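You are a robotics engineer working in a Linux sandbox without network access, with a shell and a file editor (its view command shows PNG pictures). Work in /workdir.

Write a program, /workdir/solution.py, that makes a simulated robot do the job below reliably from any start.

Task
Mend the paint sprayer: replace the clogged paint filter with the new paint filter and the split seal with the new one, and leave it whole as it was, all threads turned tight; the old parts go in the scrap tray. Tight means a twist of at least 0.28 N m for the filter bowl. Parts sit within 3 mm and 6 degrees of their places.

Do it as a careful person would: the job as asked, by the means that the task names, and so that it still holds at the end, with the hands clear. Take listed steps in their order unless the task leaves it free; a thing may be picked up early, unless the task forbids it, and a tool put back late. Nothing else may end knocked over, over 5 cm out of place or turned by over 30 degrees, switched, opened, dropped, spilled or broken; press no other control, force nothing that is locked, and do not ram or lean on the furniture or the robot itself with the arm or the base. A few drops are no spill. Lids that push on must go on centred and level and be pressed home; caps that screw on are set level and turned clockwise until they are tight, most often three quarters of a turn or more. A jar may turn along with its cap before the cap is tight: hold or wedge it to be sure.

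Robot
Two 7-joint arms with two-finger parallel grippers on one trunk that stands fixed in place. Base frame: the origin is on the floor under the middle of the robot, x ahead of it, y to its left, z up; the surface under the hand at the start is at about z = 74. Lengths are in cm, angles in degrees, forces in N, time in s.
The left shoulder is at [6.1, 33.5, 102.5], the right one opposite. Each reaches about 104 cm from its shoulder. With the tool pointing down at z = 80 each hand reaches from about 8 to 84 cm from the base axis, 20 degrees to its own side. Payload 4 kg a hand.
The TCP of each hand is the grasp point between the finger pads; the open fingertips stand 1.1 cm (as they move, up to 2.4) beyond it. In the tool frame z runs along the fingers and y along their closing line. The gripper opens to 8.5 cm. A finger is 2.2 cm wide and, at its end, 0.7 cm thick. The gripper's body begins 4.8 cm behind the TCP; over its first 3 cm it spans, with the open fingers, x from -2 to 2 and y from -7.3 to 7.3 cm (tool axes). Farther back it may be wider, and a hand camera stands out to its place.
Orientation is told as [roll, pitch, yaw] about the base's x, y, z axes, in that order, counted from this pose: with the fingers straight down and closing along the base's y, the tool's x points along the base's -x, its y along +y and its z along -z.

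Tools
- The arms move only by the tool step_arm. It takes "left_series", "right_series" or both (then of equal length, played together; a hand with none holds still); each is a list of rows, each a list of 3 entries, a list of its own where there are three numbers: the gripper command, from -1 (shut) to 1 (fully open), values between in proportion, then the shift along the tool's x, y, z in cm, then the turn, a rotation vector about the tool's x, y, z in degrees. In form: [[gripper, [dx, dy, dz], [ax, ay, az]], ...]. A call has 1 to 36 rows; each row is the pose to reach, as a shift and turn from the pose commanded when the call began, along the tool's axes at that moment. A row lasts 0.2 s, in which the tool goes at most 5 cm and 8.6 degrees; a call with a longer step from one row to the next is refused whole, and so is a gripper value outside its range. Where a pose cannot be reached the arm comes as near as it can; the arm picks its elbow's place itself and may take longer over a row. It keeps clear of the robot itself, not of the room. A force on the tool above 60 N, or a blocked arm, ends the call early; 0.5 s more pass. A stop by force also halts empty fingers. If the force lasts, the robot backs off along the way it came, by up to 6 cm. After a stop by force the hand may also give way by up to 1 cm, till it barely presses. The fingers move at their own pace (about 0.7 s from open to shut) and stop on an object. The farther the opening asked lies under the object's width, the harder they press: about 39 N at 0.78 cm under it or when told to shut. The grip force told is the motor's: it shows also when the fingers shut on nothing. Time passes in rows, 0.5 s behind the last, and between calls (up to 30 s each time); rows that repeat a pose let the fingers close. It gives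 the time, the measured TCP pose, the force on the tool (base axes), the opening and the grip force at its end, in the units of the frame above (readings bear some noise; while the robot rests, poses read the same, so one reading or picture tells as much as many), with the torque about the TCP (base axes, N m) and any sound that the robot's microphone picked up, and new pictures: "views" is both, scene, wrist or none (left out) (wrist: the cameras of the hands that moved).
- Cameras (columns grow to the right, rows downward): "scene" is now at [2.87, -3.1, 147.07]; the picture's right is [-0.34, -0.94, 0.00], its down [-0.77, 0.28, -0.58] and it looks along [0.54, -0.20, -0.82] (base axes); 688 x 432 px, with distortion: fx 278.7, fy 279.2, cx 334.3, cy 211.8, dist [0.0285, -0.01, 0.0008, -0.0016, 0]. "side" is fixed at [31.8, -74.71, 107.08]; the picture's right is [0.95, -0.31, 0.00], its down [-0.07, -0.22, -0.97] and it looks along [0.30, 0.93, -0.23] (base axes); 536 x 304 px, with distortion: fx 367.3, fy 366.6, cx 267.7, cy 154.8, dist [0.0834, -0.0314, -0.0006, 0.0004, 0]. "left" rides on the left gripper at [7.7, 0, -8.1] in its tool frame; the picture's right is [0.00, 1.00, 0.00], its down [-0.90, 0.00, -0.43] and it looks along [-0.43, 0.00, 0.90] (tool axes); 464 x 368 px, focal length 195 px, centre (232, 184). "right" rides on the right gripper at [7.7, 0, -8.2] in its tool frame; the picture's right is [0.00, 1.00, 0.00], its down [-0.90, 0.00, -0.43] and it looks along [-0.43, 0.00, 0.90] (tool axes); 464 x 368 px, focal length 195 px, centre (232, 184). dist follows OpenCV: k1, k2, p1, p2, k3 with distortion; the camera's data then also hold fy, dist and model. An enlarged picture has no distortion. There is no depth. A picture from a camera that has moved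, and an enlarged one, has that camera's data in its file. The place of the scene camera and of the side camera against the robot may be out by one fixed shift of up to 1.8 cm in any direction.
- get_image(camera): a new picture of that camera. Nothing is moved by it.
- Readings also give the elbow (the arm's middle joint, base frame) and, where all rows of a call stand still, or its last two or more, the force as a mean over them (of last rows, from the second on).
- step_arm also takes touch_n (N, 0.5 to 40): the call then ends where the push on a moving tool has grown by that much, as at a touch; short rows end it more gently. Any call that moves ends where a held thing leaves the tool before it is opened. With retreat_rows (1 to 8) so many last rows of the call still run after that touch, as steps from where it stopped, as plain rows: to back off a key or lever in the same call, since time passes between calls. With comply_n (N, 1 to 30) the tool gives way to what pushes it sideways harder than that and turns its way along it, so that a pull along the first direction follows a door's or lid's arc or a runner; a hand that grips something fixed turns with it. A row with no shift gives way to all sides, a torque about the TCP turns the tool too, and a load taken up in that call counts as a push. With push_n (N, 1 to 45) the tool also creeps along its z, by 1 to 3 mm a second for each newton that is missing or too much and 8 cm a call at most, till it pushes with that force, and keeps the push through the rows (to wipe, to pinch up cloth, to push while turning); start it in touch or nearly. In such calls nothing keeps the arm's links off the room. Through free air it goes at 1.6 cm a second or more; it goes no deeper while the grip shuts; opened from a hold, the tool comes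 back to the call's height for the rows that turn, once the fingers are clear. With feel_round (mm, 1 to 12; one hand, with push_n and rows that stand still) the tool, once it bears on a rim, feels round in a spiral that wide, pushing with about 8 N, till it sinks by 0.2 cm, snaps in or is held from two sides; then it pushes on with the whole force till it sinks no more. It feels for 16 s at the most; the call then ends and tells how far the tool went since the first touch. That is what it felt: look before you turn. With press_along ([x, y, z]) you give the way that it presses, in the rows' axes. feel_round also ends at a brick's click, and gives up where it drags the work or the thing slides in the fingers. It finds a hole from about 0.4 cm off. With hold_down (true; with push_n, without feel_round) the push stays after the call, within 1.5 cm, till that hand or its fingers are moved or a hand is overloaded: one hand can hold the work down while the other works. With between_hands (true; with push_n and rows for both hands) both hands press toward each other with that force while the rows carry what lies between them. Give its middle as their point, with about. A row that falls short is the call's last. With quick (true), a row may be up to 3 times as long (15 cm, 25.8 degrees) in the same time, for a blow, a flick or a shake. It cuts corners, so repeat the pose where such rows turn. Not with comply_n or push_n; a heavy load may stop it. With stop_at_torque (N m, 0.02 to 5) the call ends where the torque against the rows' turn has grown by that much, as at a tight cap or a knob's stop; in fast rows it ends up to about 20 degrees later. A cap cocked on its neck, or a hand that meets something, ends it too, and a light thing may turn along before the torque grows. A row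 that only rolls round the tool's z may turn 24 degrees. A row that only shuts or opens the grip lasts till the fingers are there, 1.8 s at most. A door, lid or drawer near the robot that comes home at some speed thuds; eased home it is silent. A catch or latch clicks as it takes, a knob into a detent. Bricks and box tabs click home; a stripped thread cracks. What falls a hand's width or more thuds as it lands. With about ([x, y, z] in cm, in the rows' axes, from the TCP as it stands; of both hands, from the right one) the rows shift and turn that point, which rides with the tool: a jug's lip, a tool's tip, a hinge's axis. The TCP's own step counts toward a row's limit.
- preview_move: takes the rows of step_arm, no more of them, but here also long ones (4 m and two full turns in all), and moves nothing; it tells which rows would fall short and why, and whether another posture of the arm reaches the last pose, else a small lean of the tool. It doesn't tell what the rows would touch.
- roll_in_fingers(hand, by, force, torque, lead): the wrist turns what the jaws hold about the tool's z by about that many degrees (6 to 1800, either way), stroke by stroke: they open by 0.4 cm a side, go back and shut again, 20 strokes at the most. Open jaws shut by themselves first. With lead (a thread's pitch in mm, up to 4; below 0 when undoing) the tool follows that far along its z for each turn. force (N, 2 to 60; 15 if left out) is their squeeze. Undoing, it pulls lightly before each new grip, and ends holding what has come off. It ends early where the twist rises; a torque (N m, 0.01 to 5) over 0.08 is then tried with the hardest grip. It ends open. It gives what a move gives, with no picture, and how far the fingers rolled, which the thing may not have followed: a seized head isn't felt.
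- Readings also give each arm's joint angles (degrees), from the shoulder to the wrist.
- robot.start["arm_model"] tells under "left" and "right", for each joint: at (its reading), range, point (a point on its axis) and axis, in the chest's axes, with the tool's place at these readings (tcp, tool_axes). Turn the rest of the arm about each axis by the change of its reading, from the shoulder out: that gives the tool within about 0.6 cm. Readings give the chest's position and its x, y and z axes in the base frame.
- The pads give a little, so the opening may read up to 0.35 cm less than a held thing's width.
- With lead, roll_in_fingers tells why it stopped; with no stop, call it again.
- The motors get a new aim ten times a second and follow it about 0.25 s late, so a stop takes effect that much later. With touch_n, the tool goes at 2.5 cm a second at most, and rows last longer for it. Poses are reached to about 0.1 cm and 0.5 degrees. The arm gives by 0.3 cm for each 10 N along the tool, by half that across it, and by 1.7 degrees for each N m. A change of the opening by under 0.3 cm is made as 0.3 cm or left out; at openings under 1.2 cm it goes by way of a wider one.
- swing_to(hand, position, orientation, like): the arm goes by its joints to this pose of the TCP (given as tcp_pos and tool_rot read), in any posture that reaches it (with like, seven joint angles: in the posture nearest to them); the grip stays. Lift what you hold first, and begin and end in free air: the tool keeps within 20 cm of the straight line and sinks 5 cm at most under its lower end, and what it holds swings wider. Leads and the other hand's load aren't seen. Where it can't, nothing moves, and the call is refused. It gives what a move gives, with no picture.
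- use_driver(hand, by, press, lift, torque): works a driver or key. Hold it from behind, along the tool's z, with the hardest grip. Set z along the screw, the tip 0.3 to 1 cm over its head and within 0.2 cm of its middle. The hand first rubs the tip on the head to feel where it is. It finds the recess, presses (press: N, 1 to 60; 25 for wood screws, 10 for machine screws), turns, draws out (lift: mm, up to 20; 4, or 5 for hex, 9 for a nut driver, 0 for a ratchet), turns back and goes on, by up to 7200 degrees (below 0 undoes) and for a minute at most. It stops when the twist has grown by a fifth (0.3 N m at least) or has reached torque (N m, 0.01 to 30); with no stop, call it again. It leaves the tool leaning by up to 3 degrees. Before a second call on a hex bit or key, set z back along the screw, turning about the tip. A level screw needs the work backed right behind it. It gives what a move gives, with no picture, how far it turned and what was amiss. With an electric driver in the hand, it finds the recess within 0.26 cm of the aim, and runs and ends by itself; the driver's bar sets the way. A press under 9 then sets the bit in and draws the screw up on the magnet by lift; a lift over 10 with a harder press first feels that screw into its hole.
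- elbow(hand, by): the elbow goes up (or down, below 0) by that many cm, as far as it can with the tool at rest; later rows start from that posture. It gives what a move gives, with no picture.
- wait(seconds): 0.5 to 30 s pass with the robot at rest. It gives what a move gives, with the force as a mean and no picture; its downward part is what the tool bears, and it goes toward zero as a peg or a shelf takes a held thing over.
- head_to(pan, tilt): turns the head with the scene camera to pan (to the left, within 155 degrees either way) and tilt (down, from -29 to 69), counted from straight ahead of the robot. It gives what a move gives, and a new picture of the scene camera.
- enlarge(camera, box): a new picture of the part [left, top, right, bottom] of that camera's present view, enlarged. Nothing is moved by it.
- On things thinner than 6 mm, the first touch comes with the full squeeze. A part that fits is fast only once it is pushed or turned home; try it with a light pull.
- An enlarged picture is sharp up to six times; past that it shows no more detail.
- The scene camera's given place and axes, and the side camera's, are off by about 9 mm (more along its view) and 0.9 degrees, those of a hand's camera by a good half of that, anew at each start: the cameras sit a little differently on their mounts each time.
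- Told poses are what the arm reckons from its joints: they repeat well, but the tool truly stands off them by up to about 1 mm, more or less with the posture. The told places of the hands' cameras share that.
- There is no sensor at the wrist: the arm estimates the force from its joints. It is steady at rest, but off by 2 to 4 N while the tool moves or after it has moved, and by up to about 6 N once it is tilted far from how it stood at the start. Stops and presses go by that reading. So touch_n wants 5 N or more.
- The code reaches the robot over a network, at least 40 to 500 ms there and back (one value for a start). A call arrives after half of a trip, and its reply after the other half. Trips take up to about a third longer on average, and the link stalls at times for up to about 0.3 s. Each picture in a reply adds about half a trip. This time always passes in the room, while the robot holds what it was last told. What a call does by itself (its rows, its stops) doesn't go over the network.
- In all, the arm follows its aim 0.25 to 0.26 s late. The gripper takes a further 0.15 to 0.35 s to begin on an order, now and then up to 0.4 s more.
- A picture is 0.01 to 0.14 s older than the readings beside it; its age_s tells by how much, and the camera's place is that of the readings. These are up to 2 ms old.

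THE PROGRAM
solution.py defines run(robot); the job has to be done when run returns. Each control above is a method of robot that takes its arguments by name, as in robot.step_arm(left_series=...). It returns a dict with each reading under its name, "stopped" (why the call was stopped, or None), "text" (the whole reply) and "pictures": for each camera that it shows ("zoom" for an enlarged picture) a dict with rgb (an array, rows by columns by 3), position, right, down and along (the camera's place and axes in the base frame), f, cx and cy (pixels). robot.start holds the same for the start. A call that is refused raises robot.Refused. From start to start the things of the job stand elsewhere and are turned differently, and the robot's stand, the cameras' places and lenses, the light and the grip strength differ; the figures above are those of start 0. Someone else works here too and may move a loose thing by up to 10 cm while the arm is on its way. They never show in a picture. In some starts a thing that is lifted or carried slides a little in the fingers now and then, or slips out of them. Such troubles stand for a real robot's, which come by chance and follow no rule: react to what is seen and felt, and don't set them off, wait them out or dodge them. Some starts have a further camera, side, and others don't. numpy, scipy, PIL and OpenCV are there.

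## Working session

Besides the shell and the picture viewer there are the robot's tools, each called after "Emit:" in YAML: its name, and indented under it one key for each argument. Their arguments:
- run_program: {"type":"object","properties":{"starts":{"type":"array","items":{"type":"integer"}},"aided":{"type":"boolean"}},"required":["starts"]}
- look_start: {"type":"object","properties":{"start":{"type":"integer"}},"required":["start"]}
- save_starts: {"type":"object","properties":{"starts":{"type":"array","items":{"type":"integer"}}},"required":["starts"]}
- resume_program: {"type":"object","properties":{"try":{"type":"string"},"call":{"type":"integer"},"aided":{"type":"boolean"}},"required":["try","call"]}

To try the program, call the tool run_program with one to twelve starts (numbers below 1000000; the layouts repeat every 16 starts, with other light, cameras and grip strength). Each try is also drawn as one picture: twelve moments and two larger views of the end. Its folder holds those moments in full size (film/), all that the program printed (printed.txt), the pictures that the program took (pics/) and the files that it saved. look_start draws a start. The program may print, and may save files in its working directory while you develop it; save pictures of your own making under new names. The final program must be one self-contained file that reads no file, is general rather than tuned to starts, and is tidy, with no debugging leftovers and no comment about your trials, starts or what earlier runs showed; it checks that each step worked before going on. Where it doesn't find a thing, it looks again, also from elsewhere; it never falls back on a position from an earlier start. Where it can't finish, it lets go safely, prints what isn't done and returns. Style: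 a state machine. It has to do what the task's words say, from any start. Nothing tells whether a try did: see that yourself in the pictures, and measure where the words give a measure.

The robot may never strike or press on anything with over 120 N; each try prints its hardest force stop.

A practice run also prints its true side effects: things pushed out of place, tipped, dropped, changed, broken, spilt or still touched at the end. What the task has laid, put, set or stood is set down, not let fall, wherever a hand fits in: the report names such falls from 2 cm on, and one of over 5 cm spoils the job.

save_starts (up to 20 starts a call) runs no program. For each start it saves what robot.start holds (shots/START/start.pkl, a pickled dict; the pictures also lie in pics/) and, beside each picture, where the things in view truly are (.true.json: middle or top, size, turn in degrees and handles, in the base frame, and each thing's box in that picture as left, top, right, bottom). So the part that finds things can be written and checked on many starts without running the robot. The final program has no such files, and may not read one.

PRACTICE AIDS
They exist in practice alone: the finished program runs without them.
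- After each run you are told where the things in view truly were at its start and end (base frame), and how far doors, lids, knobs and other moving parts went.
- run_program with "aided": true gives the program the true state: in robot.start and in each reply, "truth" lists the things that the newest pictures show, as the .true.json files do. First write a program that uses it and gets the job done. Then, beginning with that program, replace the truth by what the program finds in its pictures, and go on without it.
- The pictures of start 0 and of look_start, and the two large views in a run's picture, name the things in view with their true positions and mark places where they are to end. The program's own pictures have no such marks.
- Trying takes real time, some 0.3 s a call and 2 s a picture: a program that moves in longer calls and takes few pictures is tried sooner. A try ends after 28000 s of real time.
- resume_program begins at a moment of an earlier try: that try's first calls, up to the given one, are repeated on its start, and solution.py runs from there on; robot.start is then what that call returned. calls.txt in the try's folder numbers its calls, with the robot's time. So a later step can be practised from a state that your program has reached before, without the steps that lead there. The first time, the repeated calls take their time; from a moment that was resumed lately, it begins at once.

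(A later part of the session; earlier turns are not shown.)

```bash
cd /workdir && ls && wc -l src/*.py && cat build.sh final.py && ls runs | tail -30
```

```text
base.py
build.sh
collect.py
dev_drop.py
dev_job.py
dev_log.py
dev_util.py
devlib.py
ed.py
exp.py
final.py
final_044.py
meas1.py
meas2.py
meas3.py
meas4.py
meas5.py
meas6.py
mont.py
mres.sh
pics
resume.sh
runs
sheet.py
shots
solution.py
src
src_bak_027
src_bak_035
src_bak_039
src_bak_044
src_bak_048
start0
t1.py
t10.py
t11.py
t12.py
t13.py
t14.py
t15.py
t16.py
t17.py
t18.py
t19.py
t2.py
t20.py
t21.py
t22.py
t23.py
t24.py
t25.py
t26.py
t27.py
t28.py
t29.py
t3.py
t30.py
t31.py
t32.py
t33.py
t4.py
t5.py
t6.py
t7.py
t8.py
t9.py
x_all.py
x_bowl.py
   118 src/00_header.py
   154 src/10_geometry.py
   254 src/20_vision.py
   236 src/30_arm.py
   323 src/40_bench.py
   247 src/50_find.py
   151 src/52_find2.py
   373 src/60_work.py
   295 src/70_job.py
  2151 total
#!/bin/bash
cd /workdir; cat src/*.py dev_log.py dev_job.py "$@" > solution.py; python -m pyflakes solution.py 2>/dev/null | head; python -c "import ast;ast.parse(open('solution.py').read())"; date
import glob,re,ast,collections
s='\n\n'.join(open(f).read().strip('\n')+'\n' for f in sorted(glob.glob('/workdir/src/*.py')))
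s=''.join(l for l in s.splitlines(True) if not re.match(r'\s*(if [^:]*: )?log\(',l))
a='''    def run(self, state="survey"):
        while'''
assert a in s
s=s.replace(a,'''    def run(self):
        state = "survey"
        while''')
assert 'log(' not in s.replace('np.log(','') and '_snap' not in s and '_tr(' not in s and 'truth' not in s
t=ast.parse(s)
words=collections.Counter(re.findall(r'\w+',s))
for n in ast.walk(t):
    names=[]
    if isinstance(n,(ast.FunctionDef,ast.ClassDef)): names=[n.name]+([x.arg for x in n.args.args] if isinstance(n,ast.FunctionDef) else [])
    if isinstance(n,ast.Name) and isinstance(n.ctx,ast.Store): names=[n.id]
    if isinstance(n,ast.Attribute) and isinstance(n.ctx,ast.Store): names=[n.attr]
    for k in names:
        if words[k]<2: print('unused',k)
    if isinstance(n,ast.FunctionDef):
        loads={x.id for x in ast.walk(n) if isinstance(x,ast.Name) and isinstance(x.ctx,ast.Load)}
        for x in ast.walk(n):
            k=x.id if isinstance(x,ast.Name) and isinstance(x.ctx,ast.Store) else x.arg if isinstance(x,ast.arg) else None
            if k and k not in loads and k not in('_','self'): print('unused local',n.name,k)
for i,l in enumerate(s.splitlines(),1):
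    if len(l)>120: print('long',i,len(l),l.strip()[:70])
open('/workdir/solution.py','w').write(s); print(len(s.splitlines()),'lines')
048_start13
048_start2
048_start3
048_start4
048_start5
048_start6
048_start7
048_start8
049_start0
049_start1
049_start11
049_start2
049_start3
049_start4
049_start6
049_start7
049_start8
049_start9
050_start0
050_start1
050_start11
050_start2
050_start3
050_start4
050_start6
050_start7
050_start8
050_start9
051_start0
052_start8
```

```bash
cd /workdir && cat src/00_header.py src/10_geometry.py src/20_vision.py
```

```text
"""Mends the paint sprayer: a new filter and a new seal go under the filter bowl.

The job is a state machine (class Job). Things are found by their colour and measured by
fitting their outlines to the pictures of the hand cameras, whose mounts are calibrated first.
Grips and routes are chosen against a model of the bench. Lengths are in cm, angles in degrees.
"""
import collections
import copy
import functools
import itertools

import cv2
import numpy as np
from scipy.optimize import least_squares
from scipy.spatial.transform import Rotation

UP = np.array([0.0, 0.0, 1.0])
FINGERS_DOWN = np.diag([-1.0, 1.0, -1.0])
BENCH_Z = 74.0
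TALLEST = 17.5                  # over the bench, nothing of the job stands higher
UNKNOWN_HEIGHT = 28.0           # beside the job's things, others may stand this high
FARTHEST = 100.0                # from the robot's axis, nothing of the job stands farther
REST_PLACE, REST_HEADING = np.array([43.0, 46.0, 111.0]), 85.0       # of the left hand; the right one mirrors it
REST_JOINTS = [-19.0, 10.0, 0.0, 83.0, 0.0, 87.0, 114.0]
MOUNT_SPREAD = np.array([0.5, 0.5, 0.8, 0.6, 0.6, 0.6])

# The sprayer, from the foot of its neck: x toward the motor's end, y toward the gearbox.
SPRAYER_BOXES = {
    "plate": ((-4.0, -3.7, 0.0), (4.0, 18.7, 0.8)),
    "motor plate": ((4.0, 7.4, 0.0), (19.2, 18.7, 0.8)),
    "manifold": ((-2.6, -2.6, 0.8), (2.6, 2.6, 4.6)),
    "outlet": ((-6.0, -0.9, 1.7), (-2.6, 0.9, 3.5)),
    "pipe": ((-1.3, 2.6, 0.8), (1.3, 10.5, 4.0)),
    "pump": ((-2.4, 10.5, 0.8), (2.4, 15.5, 7.0)),
    "gearbox": ((-3.0, 8.5, 6.7), (6.2, 18.0, 12.3)),
    "pedestal": ((3.0, 8.6, 0.8), (6.3, 17.5, 7.0)),
    "motor": ((6.2, 8.4, 0.8), (17.9, 17.7, 12.4)),
}
GEARBOX_ROUNDING = 1.3
NECK_STEPS = ((2.1, 4.6, 6.2), (1.8, 6.2, 6.8), (1.45, 6.8, 7.7))     # radius, foot, top
NECK_TOP_RIMS = ((1.44, 7.66), (1.31, 7.68), (1.23, 7.54))            # radius, height
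NECK_SIDE_RIMS = ((2.03, 6.17), (1.79, 6.76), (1.45, 6.8))
NECK_SEAT = 6.8                 # the seal and the filter stand at this height
NECK_TOP = 7.7
BOWL_HOME = 5.2                 # the height of the tight bowl's lower edge
THREAD_LENGTH = 0.8
THREAD_PITCH_MM = 2
THREAD_DEGREES = 1440
TIGHT_TORQUE, LEAST_TORQUE = 0.5, 0.38          # N m; the second is for a weak grip

# The block on whose peg the new seal waits, from the peg's foot: x toward its empty socket.
BLOCK_BOX = ((-3.0, -3.0, 0.0), (10.0, 3.0, 1.2))
PEG_RADIUS, PEG_SHOULDER = 1.75, 2.4
SOCKET_AT, SOCKET_RADIUS, SOCKET_TOP = 6.75, 1.7, 2.5

TRAY_HALF, TRAY_WALL, TRAY_HEIGHT, TRAY_FLOOR = 6.5, 0.5, 3.0, 0.4
TRAY_BOX = ((-TRAY_HALF, -TRAY_HALF, 0.0), (TRAY_HALF, TRAY_HALF, TRAY_HEIGHT))

FILTER_RADIUS, FILTER_LENGTH, FILTER_CAP, FILTER_BEVEL = 1.18, 7.2, 1.1, 0.1
MESH_RADIUS, FILTER_BORE = 1.1, 0.67
SEAL_RADIUS, SEAL_THICKNESS, SEAL_OUTLINE = 2.06, 0.48, 0.4
BOWL_LENGTH, CAP_RADIUS, CAP_LENGTH, TUBE_RADIUS, COLLAR_RADIUS = 10.8, 2.49, 1.8, 2.25, 2.7
BOWL_LYING = 2.6                # the height of its middle when it lies
BOWL_STEPS = ((2.5, 0.15, 1.8), (2.25, 1.8, 8.7), (2.7, 8.7, 10.8))   # radius, from and to depth under the top
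CAP_RIMS = ((2.2, 0.0), (2.5, 0.3), (2.5, 1.8))                       # radius, depth under the top
COLLAR_RIMS = ((2.25, 8.6), (2.7, 8.77), (2.7, 10.8))

FULL_OPENING = 8.5
PAD_HALF_WIDTH = 1.1
FINGER_ROOM = 1.6               # the fingers open this much wider than a part
SQUEEZE = 0.9                   # and are told to shut this much narrower
HOVER = 4.5                     # from this far above its place a part is looked at
BOWL_RISE = 9.5                 # lifted by this much, the bowl is clear of the filter
SEAL_RELEASE = 1.05             # over the bench, a seal's middle is brought this low before the fingers feel on
FIT_NUDGES = ((0, 0), (0, 0), (1, 0), (-1, 0), (0, 1), (0, -1))

# The ways to grip each part: (cost, slant, distance from the fingertips, and perhaps depth under its top).
SEAL_GRIPS = [(0, 0, 0.6), (0.6, 12, 0.55), (1, -12, 0.55), (2, 22, 0.5), (2.5, -22, 0.5), (30, 0, 0.1)]
GRIPS = {
    "bowl": [(0, 0, 1.4)],
    "old seal": SEAL_GRIPS,
    "new seal": SEAL_GRIPS,
    "new filter": [(0, 0, 1.2), (0.3, 12, 1.2), (0.8, -15, 1.2), (2, -30, 1.2), (4, -45, 1.0), (5, -45, 0.35),
                   (8, 45, 0.35)],
    "old filter": [(0, 45, 0.35), (0.5, -45, 0.35), (0, 0, 1.2), (0.5, 20, 1.2), (0.5, -20, 1.2), (1, 0, 0.9),
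                   (0, 90, 0.8), (0, -90, 0.8), (1, 70, 0.5), (1, -70, 0.5), (3, 90, 0.25), (3, -90, 0.25)],
}
TIPPING_GRIPS = [(0, 45, 1.2), (0.5, -45, 1.2)]     # for standing up a bowl that lies
SPARE_GRIPS = {                                     # for bringing a part out of an awkward place
    "bowl": [(extra + (slant < 0) / 2, slant, bite, depth) for extra, bite in ((0, 1.2), (3, 0.5))
             for depth, least, most in ((1.3, 0, 120), (5.2, 45, 135), (9.7, 60, 180))
             for slant in range(-most, most + 1, 15) if abs(slant) >= least],
    "filter": [(extra, slant, bite, depth) for extra, bite in ((0, 0.8), (3, 0.25))
               for slant in range(-90, 91, 15) for depth in (1.3, FILTER_LENGTH / 2)],
    "seal": [(abs(slant) / 10, slant, 0.1) for slant in (0, 12, -12)] + SEAL_GRIPS,
}
OLD_PARTS = ("old filter", "old seal")
STEP_TRIES = 5                  # a state is entered this often at most, but for these:
MORE_TRIES = {"decide": 150, "recover": 20, "look_over": 20, "find_part": 70, "bring_out": 12}

HUES = {                        # from, to (degrees), least saturation, least brightness
    "red": (335, 370, 0.33, 35),
    "green": (105, 180, 0.13, 25),
    "blue": (203, 245, 0.40, 30),
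}
LEAST_STEP = {"orange": 0.015, "red": 0.015, "green": 0.008, "blue": 0.015, "pale": 0.05, "dark": 0.05, "colour": 0.04}
LEAST_CONTRAST = {"orange": 0.035, "pale": 0.15, "dark": 0.15}
PART_LAYERS = {"new seal": "orange", "old seal": "dark", "new filter": "blue", "old filter": "pale", "bowl": "colour"}


class Setback(Exception):
    """A step did not work out; it may be tried again."""


class Awkward(Setback):
    """No hand can take a part to its goal from where it is."""


# ---------------------------------------------------------------- geometry

def unit(v):
    v = np.asarray(v, float)
    return v / np.maximum(np.linalg.norm(v, axis=-1, keepdims=True), 1e-12)


def turn(vector_deg):
    return Rotation.from_rotvec(np.asarray(vector_deg, float), degrees=True).as_matrix()


def turn_of(matrix):
    return Rotation.from_matrix(matrix).as_rotvec(degrees=True)


def angle_between(a, b):
    return float(np.degrees(np.arccos(np.clip(np.dot(unit(a), unit(b)), -1, 1))))


def least_turn(a, b):
    """The smallest rotation that takes direction a to direction b."""
    return turn(unit(np.cross(a, b)) * angle_between(a, b))


def frame_about(axis):
    """A rotation whose z is the given axis."""
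    axis = unit(axis)
    if axis[2] < -0.99:
        return least_turn(-UP, axis) @ FINGERS_DOWN
    return least_turn(UP, axis)


def flat_distance(a, b):
    return float(np.hypot(a[0] - b[0], a[1] - b[1]))


def at_height(point, z):
    return np.array([point[0], point[1], z], float)


class Pose:
    """A place and an orientation."""

    def __init__(self, p, R):
        self.p, self.R = np.array(p, float), np.array(R, float)

    def to_world(self, points):
        return np.asarray(points, float) @ self.R.T + self.p

    def to_local(self, points):
        return (np.asarray(points, float) - self.p) @ self.R

    def shifted(self, by):
        return Pose(self.p + by, self.R)

    def toward(self, other, share):
        return Pose(self.p + share * (other.p - self.p),
                    self.R @ turn(share * turn_of(self.R.T @ other.R)))

    def carrying(self, other):
        """The pose that other, given in this frame, has outside it."""
        return Pose(self.to_world(other.p), self.R @ other.R)

    def inverse(self):
        return Pose(-self.p @ self.R, self.R.T)


def level_pose(place, heading):
    return Pose(place, turn(UP * heading))


def heading_of(direction):
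    return float(np.degrees(np.arctan2(direction[1], direction[0])))


def wrapped(angle):
    return (angle + 180.0) % 360.0 - 180.0


class Box:
    def __init__(self, name, pose, low, high):
        low, high = np.array(low, float), np.array(high, float)
        self.name, self.half = name, (high - low) / 2
        self.pose = Pose(pose.to_world((low + high) / 2), pose.R)

    def distance(self, points):
        over = np.abs(self.pose.to_local(points)) - self.half
        return np.linalg.norm(np.maximum(over, 0), axis=-1) + np.minimum(over.max(-1), 0)

    def top(self):
        return self.pose.p[2] + np.abs(self.pose.R[2]) @ self.half

    def surface(self, spacing):
        ticks = [np.linspace(-h, h, int(np.ceil(2 * h / spacing)) + 1) for h in self.half]
        grid = np.array(list(itertools.product(*ticks)))
        return self.pose.to_world(grid[np.isclose(np.abs(grid), self.half).any(1)])


class Cylinder:
    def __init__(self, name, centre, axis, radius, length):
        self.name, self.centre, self.axis = name, np.array(centre, float), unit(axis)
        self.radius, self.length = radius, length

    def distance(self, points):
        offset = points - self.centre
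        along = offset @ self.axis
        wide = np.sqrt(np.maximum(np.sum(offset * offset, -1) - along ** 2, 0)) - self.radius
        long = np.abs(along) - self.length / 2
        return np.hypot(np.maximum(wide, 0), np.maximum(long, 0)) + np.minimum(np.maximum(wide, long), 0)

    def top(self):
        rise = min(abs(self.axis[2]), 1.0)
        return self.centre[2] + rise * self.length / 2 + np.sqrt(1 - rise ** 2) * self.radius

    def end(self, sign):
        return self.centre + sign * self.axis * self.length / 2

    def placed(self, centre, axis=UP):
        return Cylinder(self.name, centre, axis, self.radius, self.length)

    def carried(self, pose):
        """The cylinder, given in the pose's frame, as it stands outside it."""
        return self.placed(pose.to_world(self.centre), pose.R @ self.axis)

    def surface(self, spacing):
        levels = np.linspace(-0.5, 0.5, int(np.ceil(self.length / spacing)) + 1) * self.length
        count = max(8, int(2 * np.pi * self.radius / spacing))
        return np.concatenate([rim(self.centre + h * self.axis, self.axis, self.radius, count)[0] for h in levels])


def rim(centre, axis, radius, count=72):
    """Points of a circle, and their outward directions."""
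    angles = np.linspace(0, 2 * np.pi, count, endpoint=False)
    out = np.column_stack([np.cos(angles), np.sin(angles), np.zeros(count)]) @ frame_about(axis).T
    return centre + radius * out, out


def in_sight(eye, points, solids, spare=0.35):
    """Which points the eye sees past the solids; the last bit of each ray is spared."""
    rays = points - eye
    lengths = np.linalg.norm(rays, axis=-1, keepdims=True)
    gone = np.full_like(lengths, 2.6)
    clear = np.ones(lengths.shape, bool)
    for _ in range(70 if solids else 0):
        live = (clear & (gone < lengths - spare))[..., 0]
        if not live.any():
            break
        here = eye + rays[live] / lengths[live] * gone[live]
        room = np.min([solid.distance(here) for solid in solids], axis=0)[:, None]
        clear[live] = room > 0
        gone[live] += np.maximum(room, 0.2)
    return clear[..., 0]


# ---------------------------------------------------------------- pictures

class View:
    """A picture and its camera; mount is the camera's measured offset from its told pose."""

    def __init__(self, picture, mount=None):
        self.rgb = picture["rgb"]
        self.blockers = []
        self.told = Pose(picture["position"], Rotation.from_matrix(
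            np.column_stack([picture["right"], picture["down"], picture["along"]])).as_matrix())
        self.focal = np.array([picture["f"], picture.get("fy", picture["f"])], float)
        self.centre = np.array([picture["cx"], picture["cy"]], float) - 0.5
        self.dist = picture.get("dist")
        self.layers = {}
        self.remount(np.zeros(6) if mount is None else mount)

    def remount(self, mount):
        self.pose = Pose(self.told.to_world(mount[:3]), self.told.R @ turn(mount[3:]))

    def project(self, points):
        local = self.pose.to_local(points)
        xy = local[..., :2] / np.maximum(local[..., 2:], 0.5)
        if self.dist is not None:
            k1, k2, p1, p2, k3 = self.dist
            x, y = xy[..., 0], xy[..., 1]
            r2 = np.minimum(x * x + y * y, 3.0)
            gain = 1 + r2 * (k1 + r2 * (k2 + r2 * k3))
            xy = np.stack([x * gain + 2 * p1 * x * y + p2 * (r2 + 2 * x * x),
                           y * gain + 2 * p2 * x * y + p1 * (r2 + 2 * y * y)], -1)
        return xy * self.focal + self.centre

    def ray(self, pixels):
        xy = (np.asarray(pixels, float) - self.centre) / self.focal
        if self.dist is not None:
            xy = cv2.undistortPoints(xy.reshape(-1, 1, 2), np.eye(3),
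                                     np.asarray(self.dist, float)).reshape(xy.shape)
        return unit(np.concatenate([xy, np.ones_like(xy[..., :1])], -1)) @ self.pose.R.T

    def on_level(self, pixels, z):
        ray = self.ray(pixels)
        return self.pose.p + ray * (z - self.pose.p[2]) / np.minimum(ray[..., 2:], -0.02)

    def inside(self, pixels, border=1.0):
        height, width = self.rgb.shape[:2]
        return ((pixels >= border) & (pixels <= np.array([width, height]) - 1 - border)).all(-1)

    def scale_at(self, point):
        """Pixels to a centimetre."""
        return self.focal[0] / max(self.pose.to_local(point)[2], 1.0)

    def sees(self, points):
        return self.inside(self.project(points)) & in_sight(self.pose.p, points, self.blockers)

    def patches(self, hue, cooling=0.0):
        """The patches of a hue; cooling takes that much of a warm cast out of the picture first."""
        low, high, saturation, brightness = HUES[hue]
        rgb = cv2.GaussianBlur(self.rgb * np.float32([1 - cooling, 1, 1 + cooling]), (0, 0), 1.0)
        h, s, v = cv2.split(cv2.cvtColor(rgb, cv2.COLOR_RGB2HSV))
        return blobs(((h - low) % 360 <= high - low) & (s >= saturation) & (v >= brightness))

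    def slopes(self, blur):
        """How the blurred colour changes to the right and downward."""
        if blur not in self.layers:
            smooth = cv2.GaussianBlur(self.layer("colour"), (0, 0), blur)
            self.layers[blur] = [cv2.Sobel(smooth, cv2.CV_32F, dx, 1 - dx) * (blur + 1) / 8 for dx in (1, 0)]
        return self.layers[blur]

    def layer(self, name):
        """How much each pixel has of a hue or a shade, or its logarithmic colour."""
        if name not in self.layers:
            rgb = cv2.GaussianBlur(self.rgb.astype(np.float32), (0, 0), 0.8)
            r, g, b = cv2.split(rgb)
            total = r + g + b + 30
            self.layers[name] = {
                "orange": lambda: (r - b) / total,
                "red": lambda: (r - np.maximum(g, b)) / total,
                "green": lambda: (g - r) / total,
                "blue": lambda: (b - r) / total,
                "pale": lambda: np.log(rgb.min(2) + 20),
                "dark": lambda: -np.log(rgb.max(2) + 20),
                "colour": lambda: np.log(rgb + 20),
            }[name]()
        return self.layers[name]


def sample(image, pixels):
    pixels = np.asarray(pixels, np.float32)
    flat = pixels.reshape(len(pixels), -1, 2)
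    values = cv2.remap(image, flat[..., 0], flat[..., 1], cv2.INTER_LINEAR, borderMode=cv2.BORDER_REPLICATE)
    return values.reshape(pixels.shape[:-1] + image.shape[2:])


def circle_edge(centre, axis, radius, count=72):
    """An edge is (points, tangents, directions out of the thing, which points show)."""
    points, out = rim(centre, axis, radius, count)
    return points, np.cross(axis, out), out, np.ones(count, bool)


def cylinder_edge(eye, centre, axis, radius, length, count=72, side_count=6):
    """The outline of a cylinder as the eye sees it."""
    parts = []
    for end in (1, -1):
        points, tangents, out, _ = circle_edge(centre + end * axis * length / 2, axis, radius, count)
        sight = unit(eye - points)
        face, wall = end * sight @ axis, np.sum(sight * out, 1)
        parts.append((points, tangents, out + end * axis, (face * wall < 0) & (np.abs(wall) > 0.03)))
    return join_edges(parts + [side_edges(eye, centre, axis, radius, length, side_count)])


def side_edges(eye, centre, axis, radius, length, count):
    """The two straight lines of that outline."""
    across = (eye - centre) - axis * np.dot(eye - centre, axis)
    near = min(radius / max(np.linalg.norm(across), 1e-6), 1.0)
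    steps, parts = np.linspace(-0.4, 0.4, count)[:, None] * length * axis, []
    for side in (1, -1):
        out = near * unit(across) + side * np.sqrt(1 - near ** 2) * np.cross(axis, unit(across))
        parts.append((centre + radius * out + steps, np.tile(axis, (count, 1)),
                      np.tile(out, (count, 1)), np.full(count, near < 0.8)))
    return join_edges(parts)


def box_edge(eye, box, rounding=0.1):
    """The outline of a box with rounded edges as the eye sees it."""
    eye, core, parts = box.pose.to_local(eye), box.half - rounding, []
    for k, pair in itertools.product(range(3), itertools.product((1, -1), repeat=2)):
        along, signs = np.eye(3)[k], np.insert(pair, k, 0)
        across = eye * (1 - along) - core * signs
        near = min(rounding / np.linalg.norm(across), 1.0)
        aside = np.cross(along, unit(across))
        out = near * unit(across) + np.sqrt(1 - near ** 2) * aside * np.sign(aside @ signs)
        count = int(3 * core[k])
        points = core * signs + rounding * out + np.linspace(-0.8, 0.8, count)[:, None] * core[k] * along
        parts.append((box.pose.to_world(points), np.tile(box.pose.R[:, k], (count, 1)),
                      np.tile(box.pose.R @ out, (count, 1)), np.full(count, (out * signs).min() > -0.02)))
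    return join_edges(parts)


def join_edges(parts):
    return tuple(np.concatenate(column) for column in zip(*parts))


def edge_in_view(view, edge):
    """Pixels of an edge, their outward normals, and which of them can be seen."""
    points, tangents, out, shown = edge
    pixels = view.project(points)
    along = unit(view.project(points + 0.01 * tangents) - pixels)
    normals = np.column_stack([along[:, 1], -along[:, 0]])
    flip = np.sum(normals * (view.project(points + 0.01 * out) - pixels), 1) < 0
    normals[flip] *= -1
    return pixels, normals, shown & view.inside(pixels, 3)


def nearest_steps(view, layer, pixels, normals, reach):
    """Along each normal, the offset to the best step in the layer, and that step's height.

    In a layer of one hue or shade only steps that fall outward count."""
    reach = int(np.ceil(reach)) + 2
    offsets = np.arange(-reach - 1, reach + 2)
    along = np.column_stack([-normals[:, 1], normals[:, 0]])
    line = pixels[:, None] + offsets[None, :, None] * normals[:, None]
    profile = sum(sample(view.layer(layer), line + k * along[:, None]) for k in (-2, -1, 0, 1, 2)) / 5
    slope = profile[:, :-2] - profile[:, 2:]
    slope = np.linalg.norm(slope, axis=2) / np.sqrt(3) if slope.ndim == 3 else np.maximum(slope, 0)
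    offsets = offsets[1:-1]
    peak = (slope[:, 1:-1] >= slope[:, :-2]) & (slope[:, 1:-1] > slope[:, 2:])
    merit = np.sqrt(slope[:, 1:-1]) * peak * np.exp(-0.7 * (offsets[1:-1] / reach) ** 2)
    rows, best = np.arange(len(pixels)), merit.argmax(1) + 1
    before, top, after = slope[rows, best - 1], slope[rows, best], slope[rows, best + 1]
    fine = 0.5 * (before - after) / np.minimum(before - 2 * top + after, -1e-9)
    return offsets[best] + np.clip(fine, -1, 1), top * (merit.max(1) > 0)


def trace_edge(view, layer, edge, reach_cm):
    """The picture's steps near an edge: (indices, pixels, normals, number of points in sight)."""
    pixels, normals, shown = edge_in_view(view, edge)
    index = np.flatnonzero(shown)
    index = index[view.sees(edge[0][index])]
    if len(index) == 0:
        return index, pixels[index], normals[index], 0
    reach = max(reach_cm * view.scale_at(edge[0].mean(0)), 1.5)
    offset, height = nearest_steps(view, layer, pixels[index], normals[index], reach)
    keep = height > max(LEAST_STEP[layer], 0.2 * np.percentile(height, 75))
    found = pixels[index] + offset[:, None] * normals[index]
    return index[keep], found[keep], normals[index][keep], len(index)


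def fit_edges(views, layer, model, guess, spread, reaches=(0.4, 0.2, 0.1, 0.05)):
    """Moves the numbers of model(numbers, view) -> edge till it lies on the pictures' steps.

    spread is how far each number may stray from its guess. Gives the numbers, and for each
    view the share of the edge that the picture bears out."""
    guess, spread = np.asarray(guess, float), np.asarray(spread, float)
    numbers = guess.copy()

    def misses(x, traces):
        edges = [model(x, view) for view in views]
        return [np.sum((view.project(edge[0][index]) - found) * normals, 1)
                for view, edge, (index, found, normals, _) in zip(views, edges, traces)]

    for reach in reaches:
        traces = [trace_edge(view, layer, model(numbers, view), reach) for view in views]
        slack = [max(0.7, 0.25 * reach * view.scale_at(model(numbers, view)[0].mean(0))) for view in views]
        for _ in range(4):
            miss = misses(numbers, traces)
            weight = np.concatenate([1 / (1 + (m / s) ** 2) / s ** 2 for m, s in zip(miss, slack)]) / 4
            miss = np.concatenate(miss)
            slopes = np.column_stack([(np.concatenate(misses(numbers + step, traces)) - miss) / 1e-4
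                                      for step in 1e-4 * np.eye(len(numbers))])
            numbers = numbers - np.linalg.solve(
                slopes.T @ (slopes * weight[:, None]) + np.diag(spread ** -2),
                slopes.T @ (miss * weight) + (numbers - guess) / spread ** 2)
    shares = [np.sum(np.abs(m) < 2.2 * s) / max(trace[3], 20)
              for m, s, trace in zip(misses(numbers, traces), slack, traces)]
    return numbers, np.array(shares)


def match_edge(view, edge, shifts, blur_cm):
    """How well the picture's steps follow the edge when it is moved by each of the shifts."""
    points, tangents, out, shown = edge
    if not shown.any():
        return np.zeros(len(shifts))
    _, normals, _ = edge_in_view(view, (points + shifts.mean(0), tangents, out, shown))
    points, normals = points[shown], normals[shown]
    blur = max(blur_cm * view.scale_at(points[0] + shifts.mean(0)), 0.5)
    slopes = view.slopes(round(blur, 1))
    scores = []
    for chunk in np.array_split(shifts, len(shifts) // 2000 + 1):
        pixels = view.project(chunk[:, None] + points)
        gx, gy = (sample(slope, pixels) for slope in slopes)
        nx, ny = normals[:, :1], normals[:, 1:]
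        across, along = np.linalg.norm(gx * nx + gy * ny, axis=2), np.linalg.norm(gx * ny - gy * nx, axis=2)
        step = np.maximum(across - along, 0) * view.inside(pixels)
        scores.append(np.mean(step / (step + 0.1), axis=1))
    return np.concatenate(scores)


def level_grid(half, step):
    ticks = np.arange(-half, half + step / 2, step)
    return np.array([(x, y, 0.0) for x in ticks for y in ticks])


def blobs(mask, least=6):
    """The pixels of each patch of the mask, the largest first."""
    count, labels, stats, _ = cv2.connectedComponentsWithStats(mask.astype(np.uint8))
    order = sorted(range(1, count), key=lambda i: -stats[i, cv2.CC_STAT_AREA])[:25]
    return [np.argwhere(labels == i)[:, ::-1].astype(float) for i in order if stats[i, cv2.CC_STAT_AREA] >= least]


def footprint(view, pixels, z):
    """The rectangle that pixels cover on a level: middle, long side, short side, heading of the long side."""
    hull = cv2.convexHull(pixels.astype(np.float32))[:, 0]
    (x, y), (a, b), heading = cv2.minAreaRect(view.on_level(hull, z)[:, :2].astype(np.float32))
    return np.array([x, y, z]), max(a, b), min(a, b), heading + (90 if b > a else 0)
```

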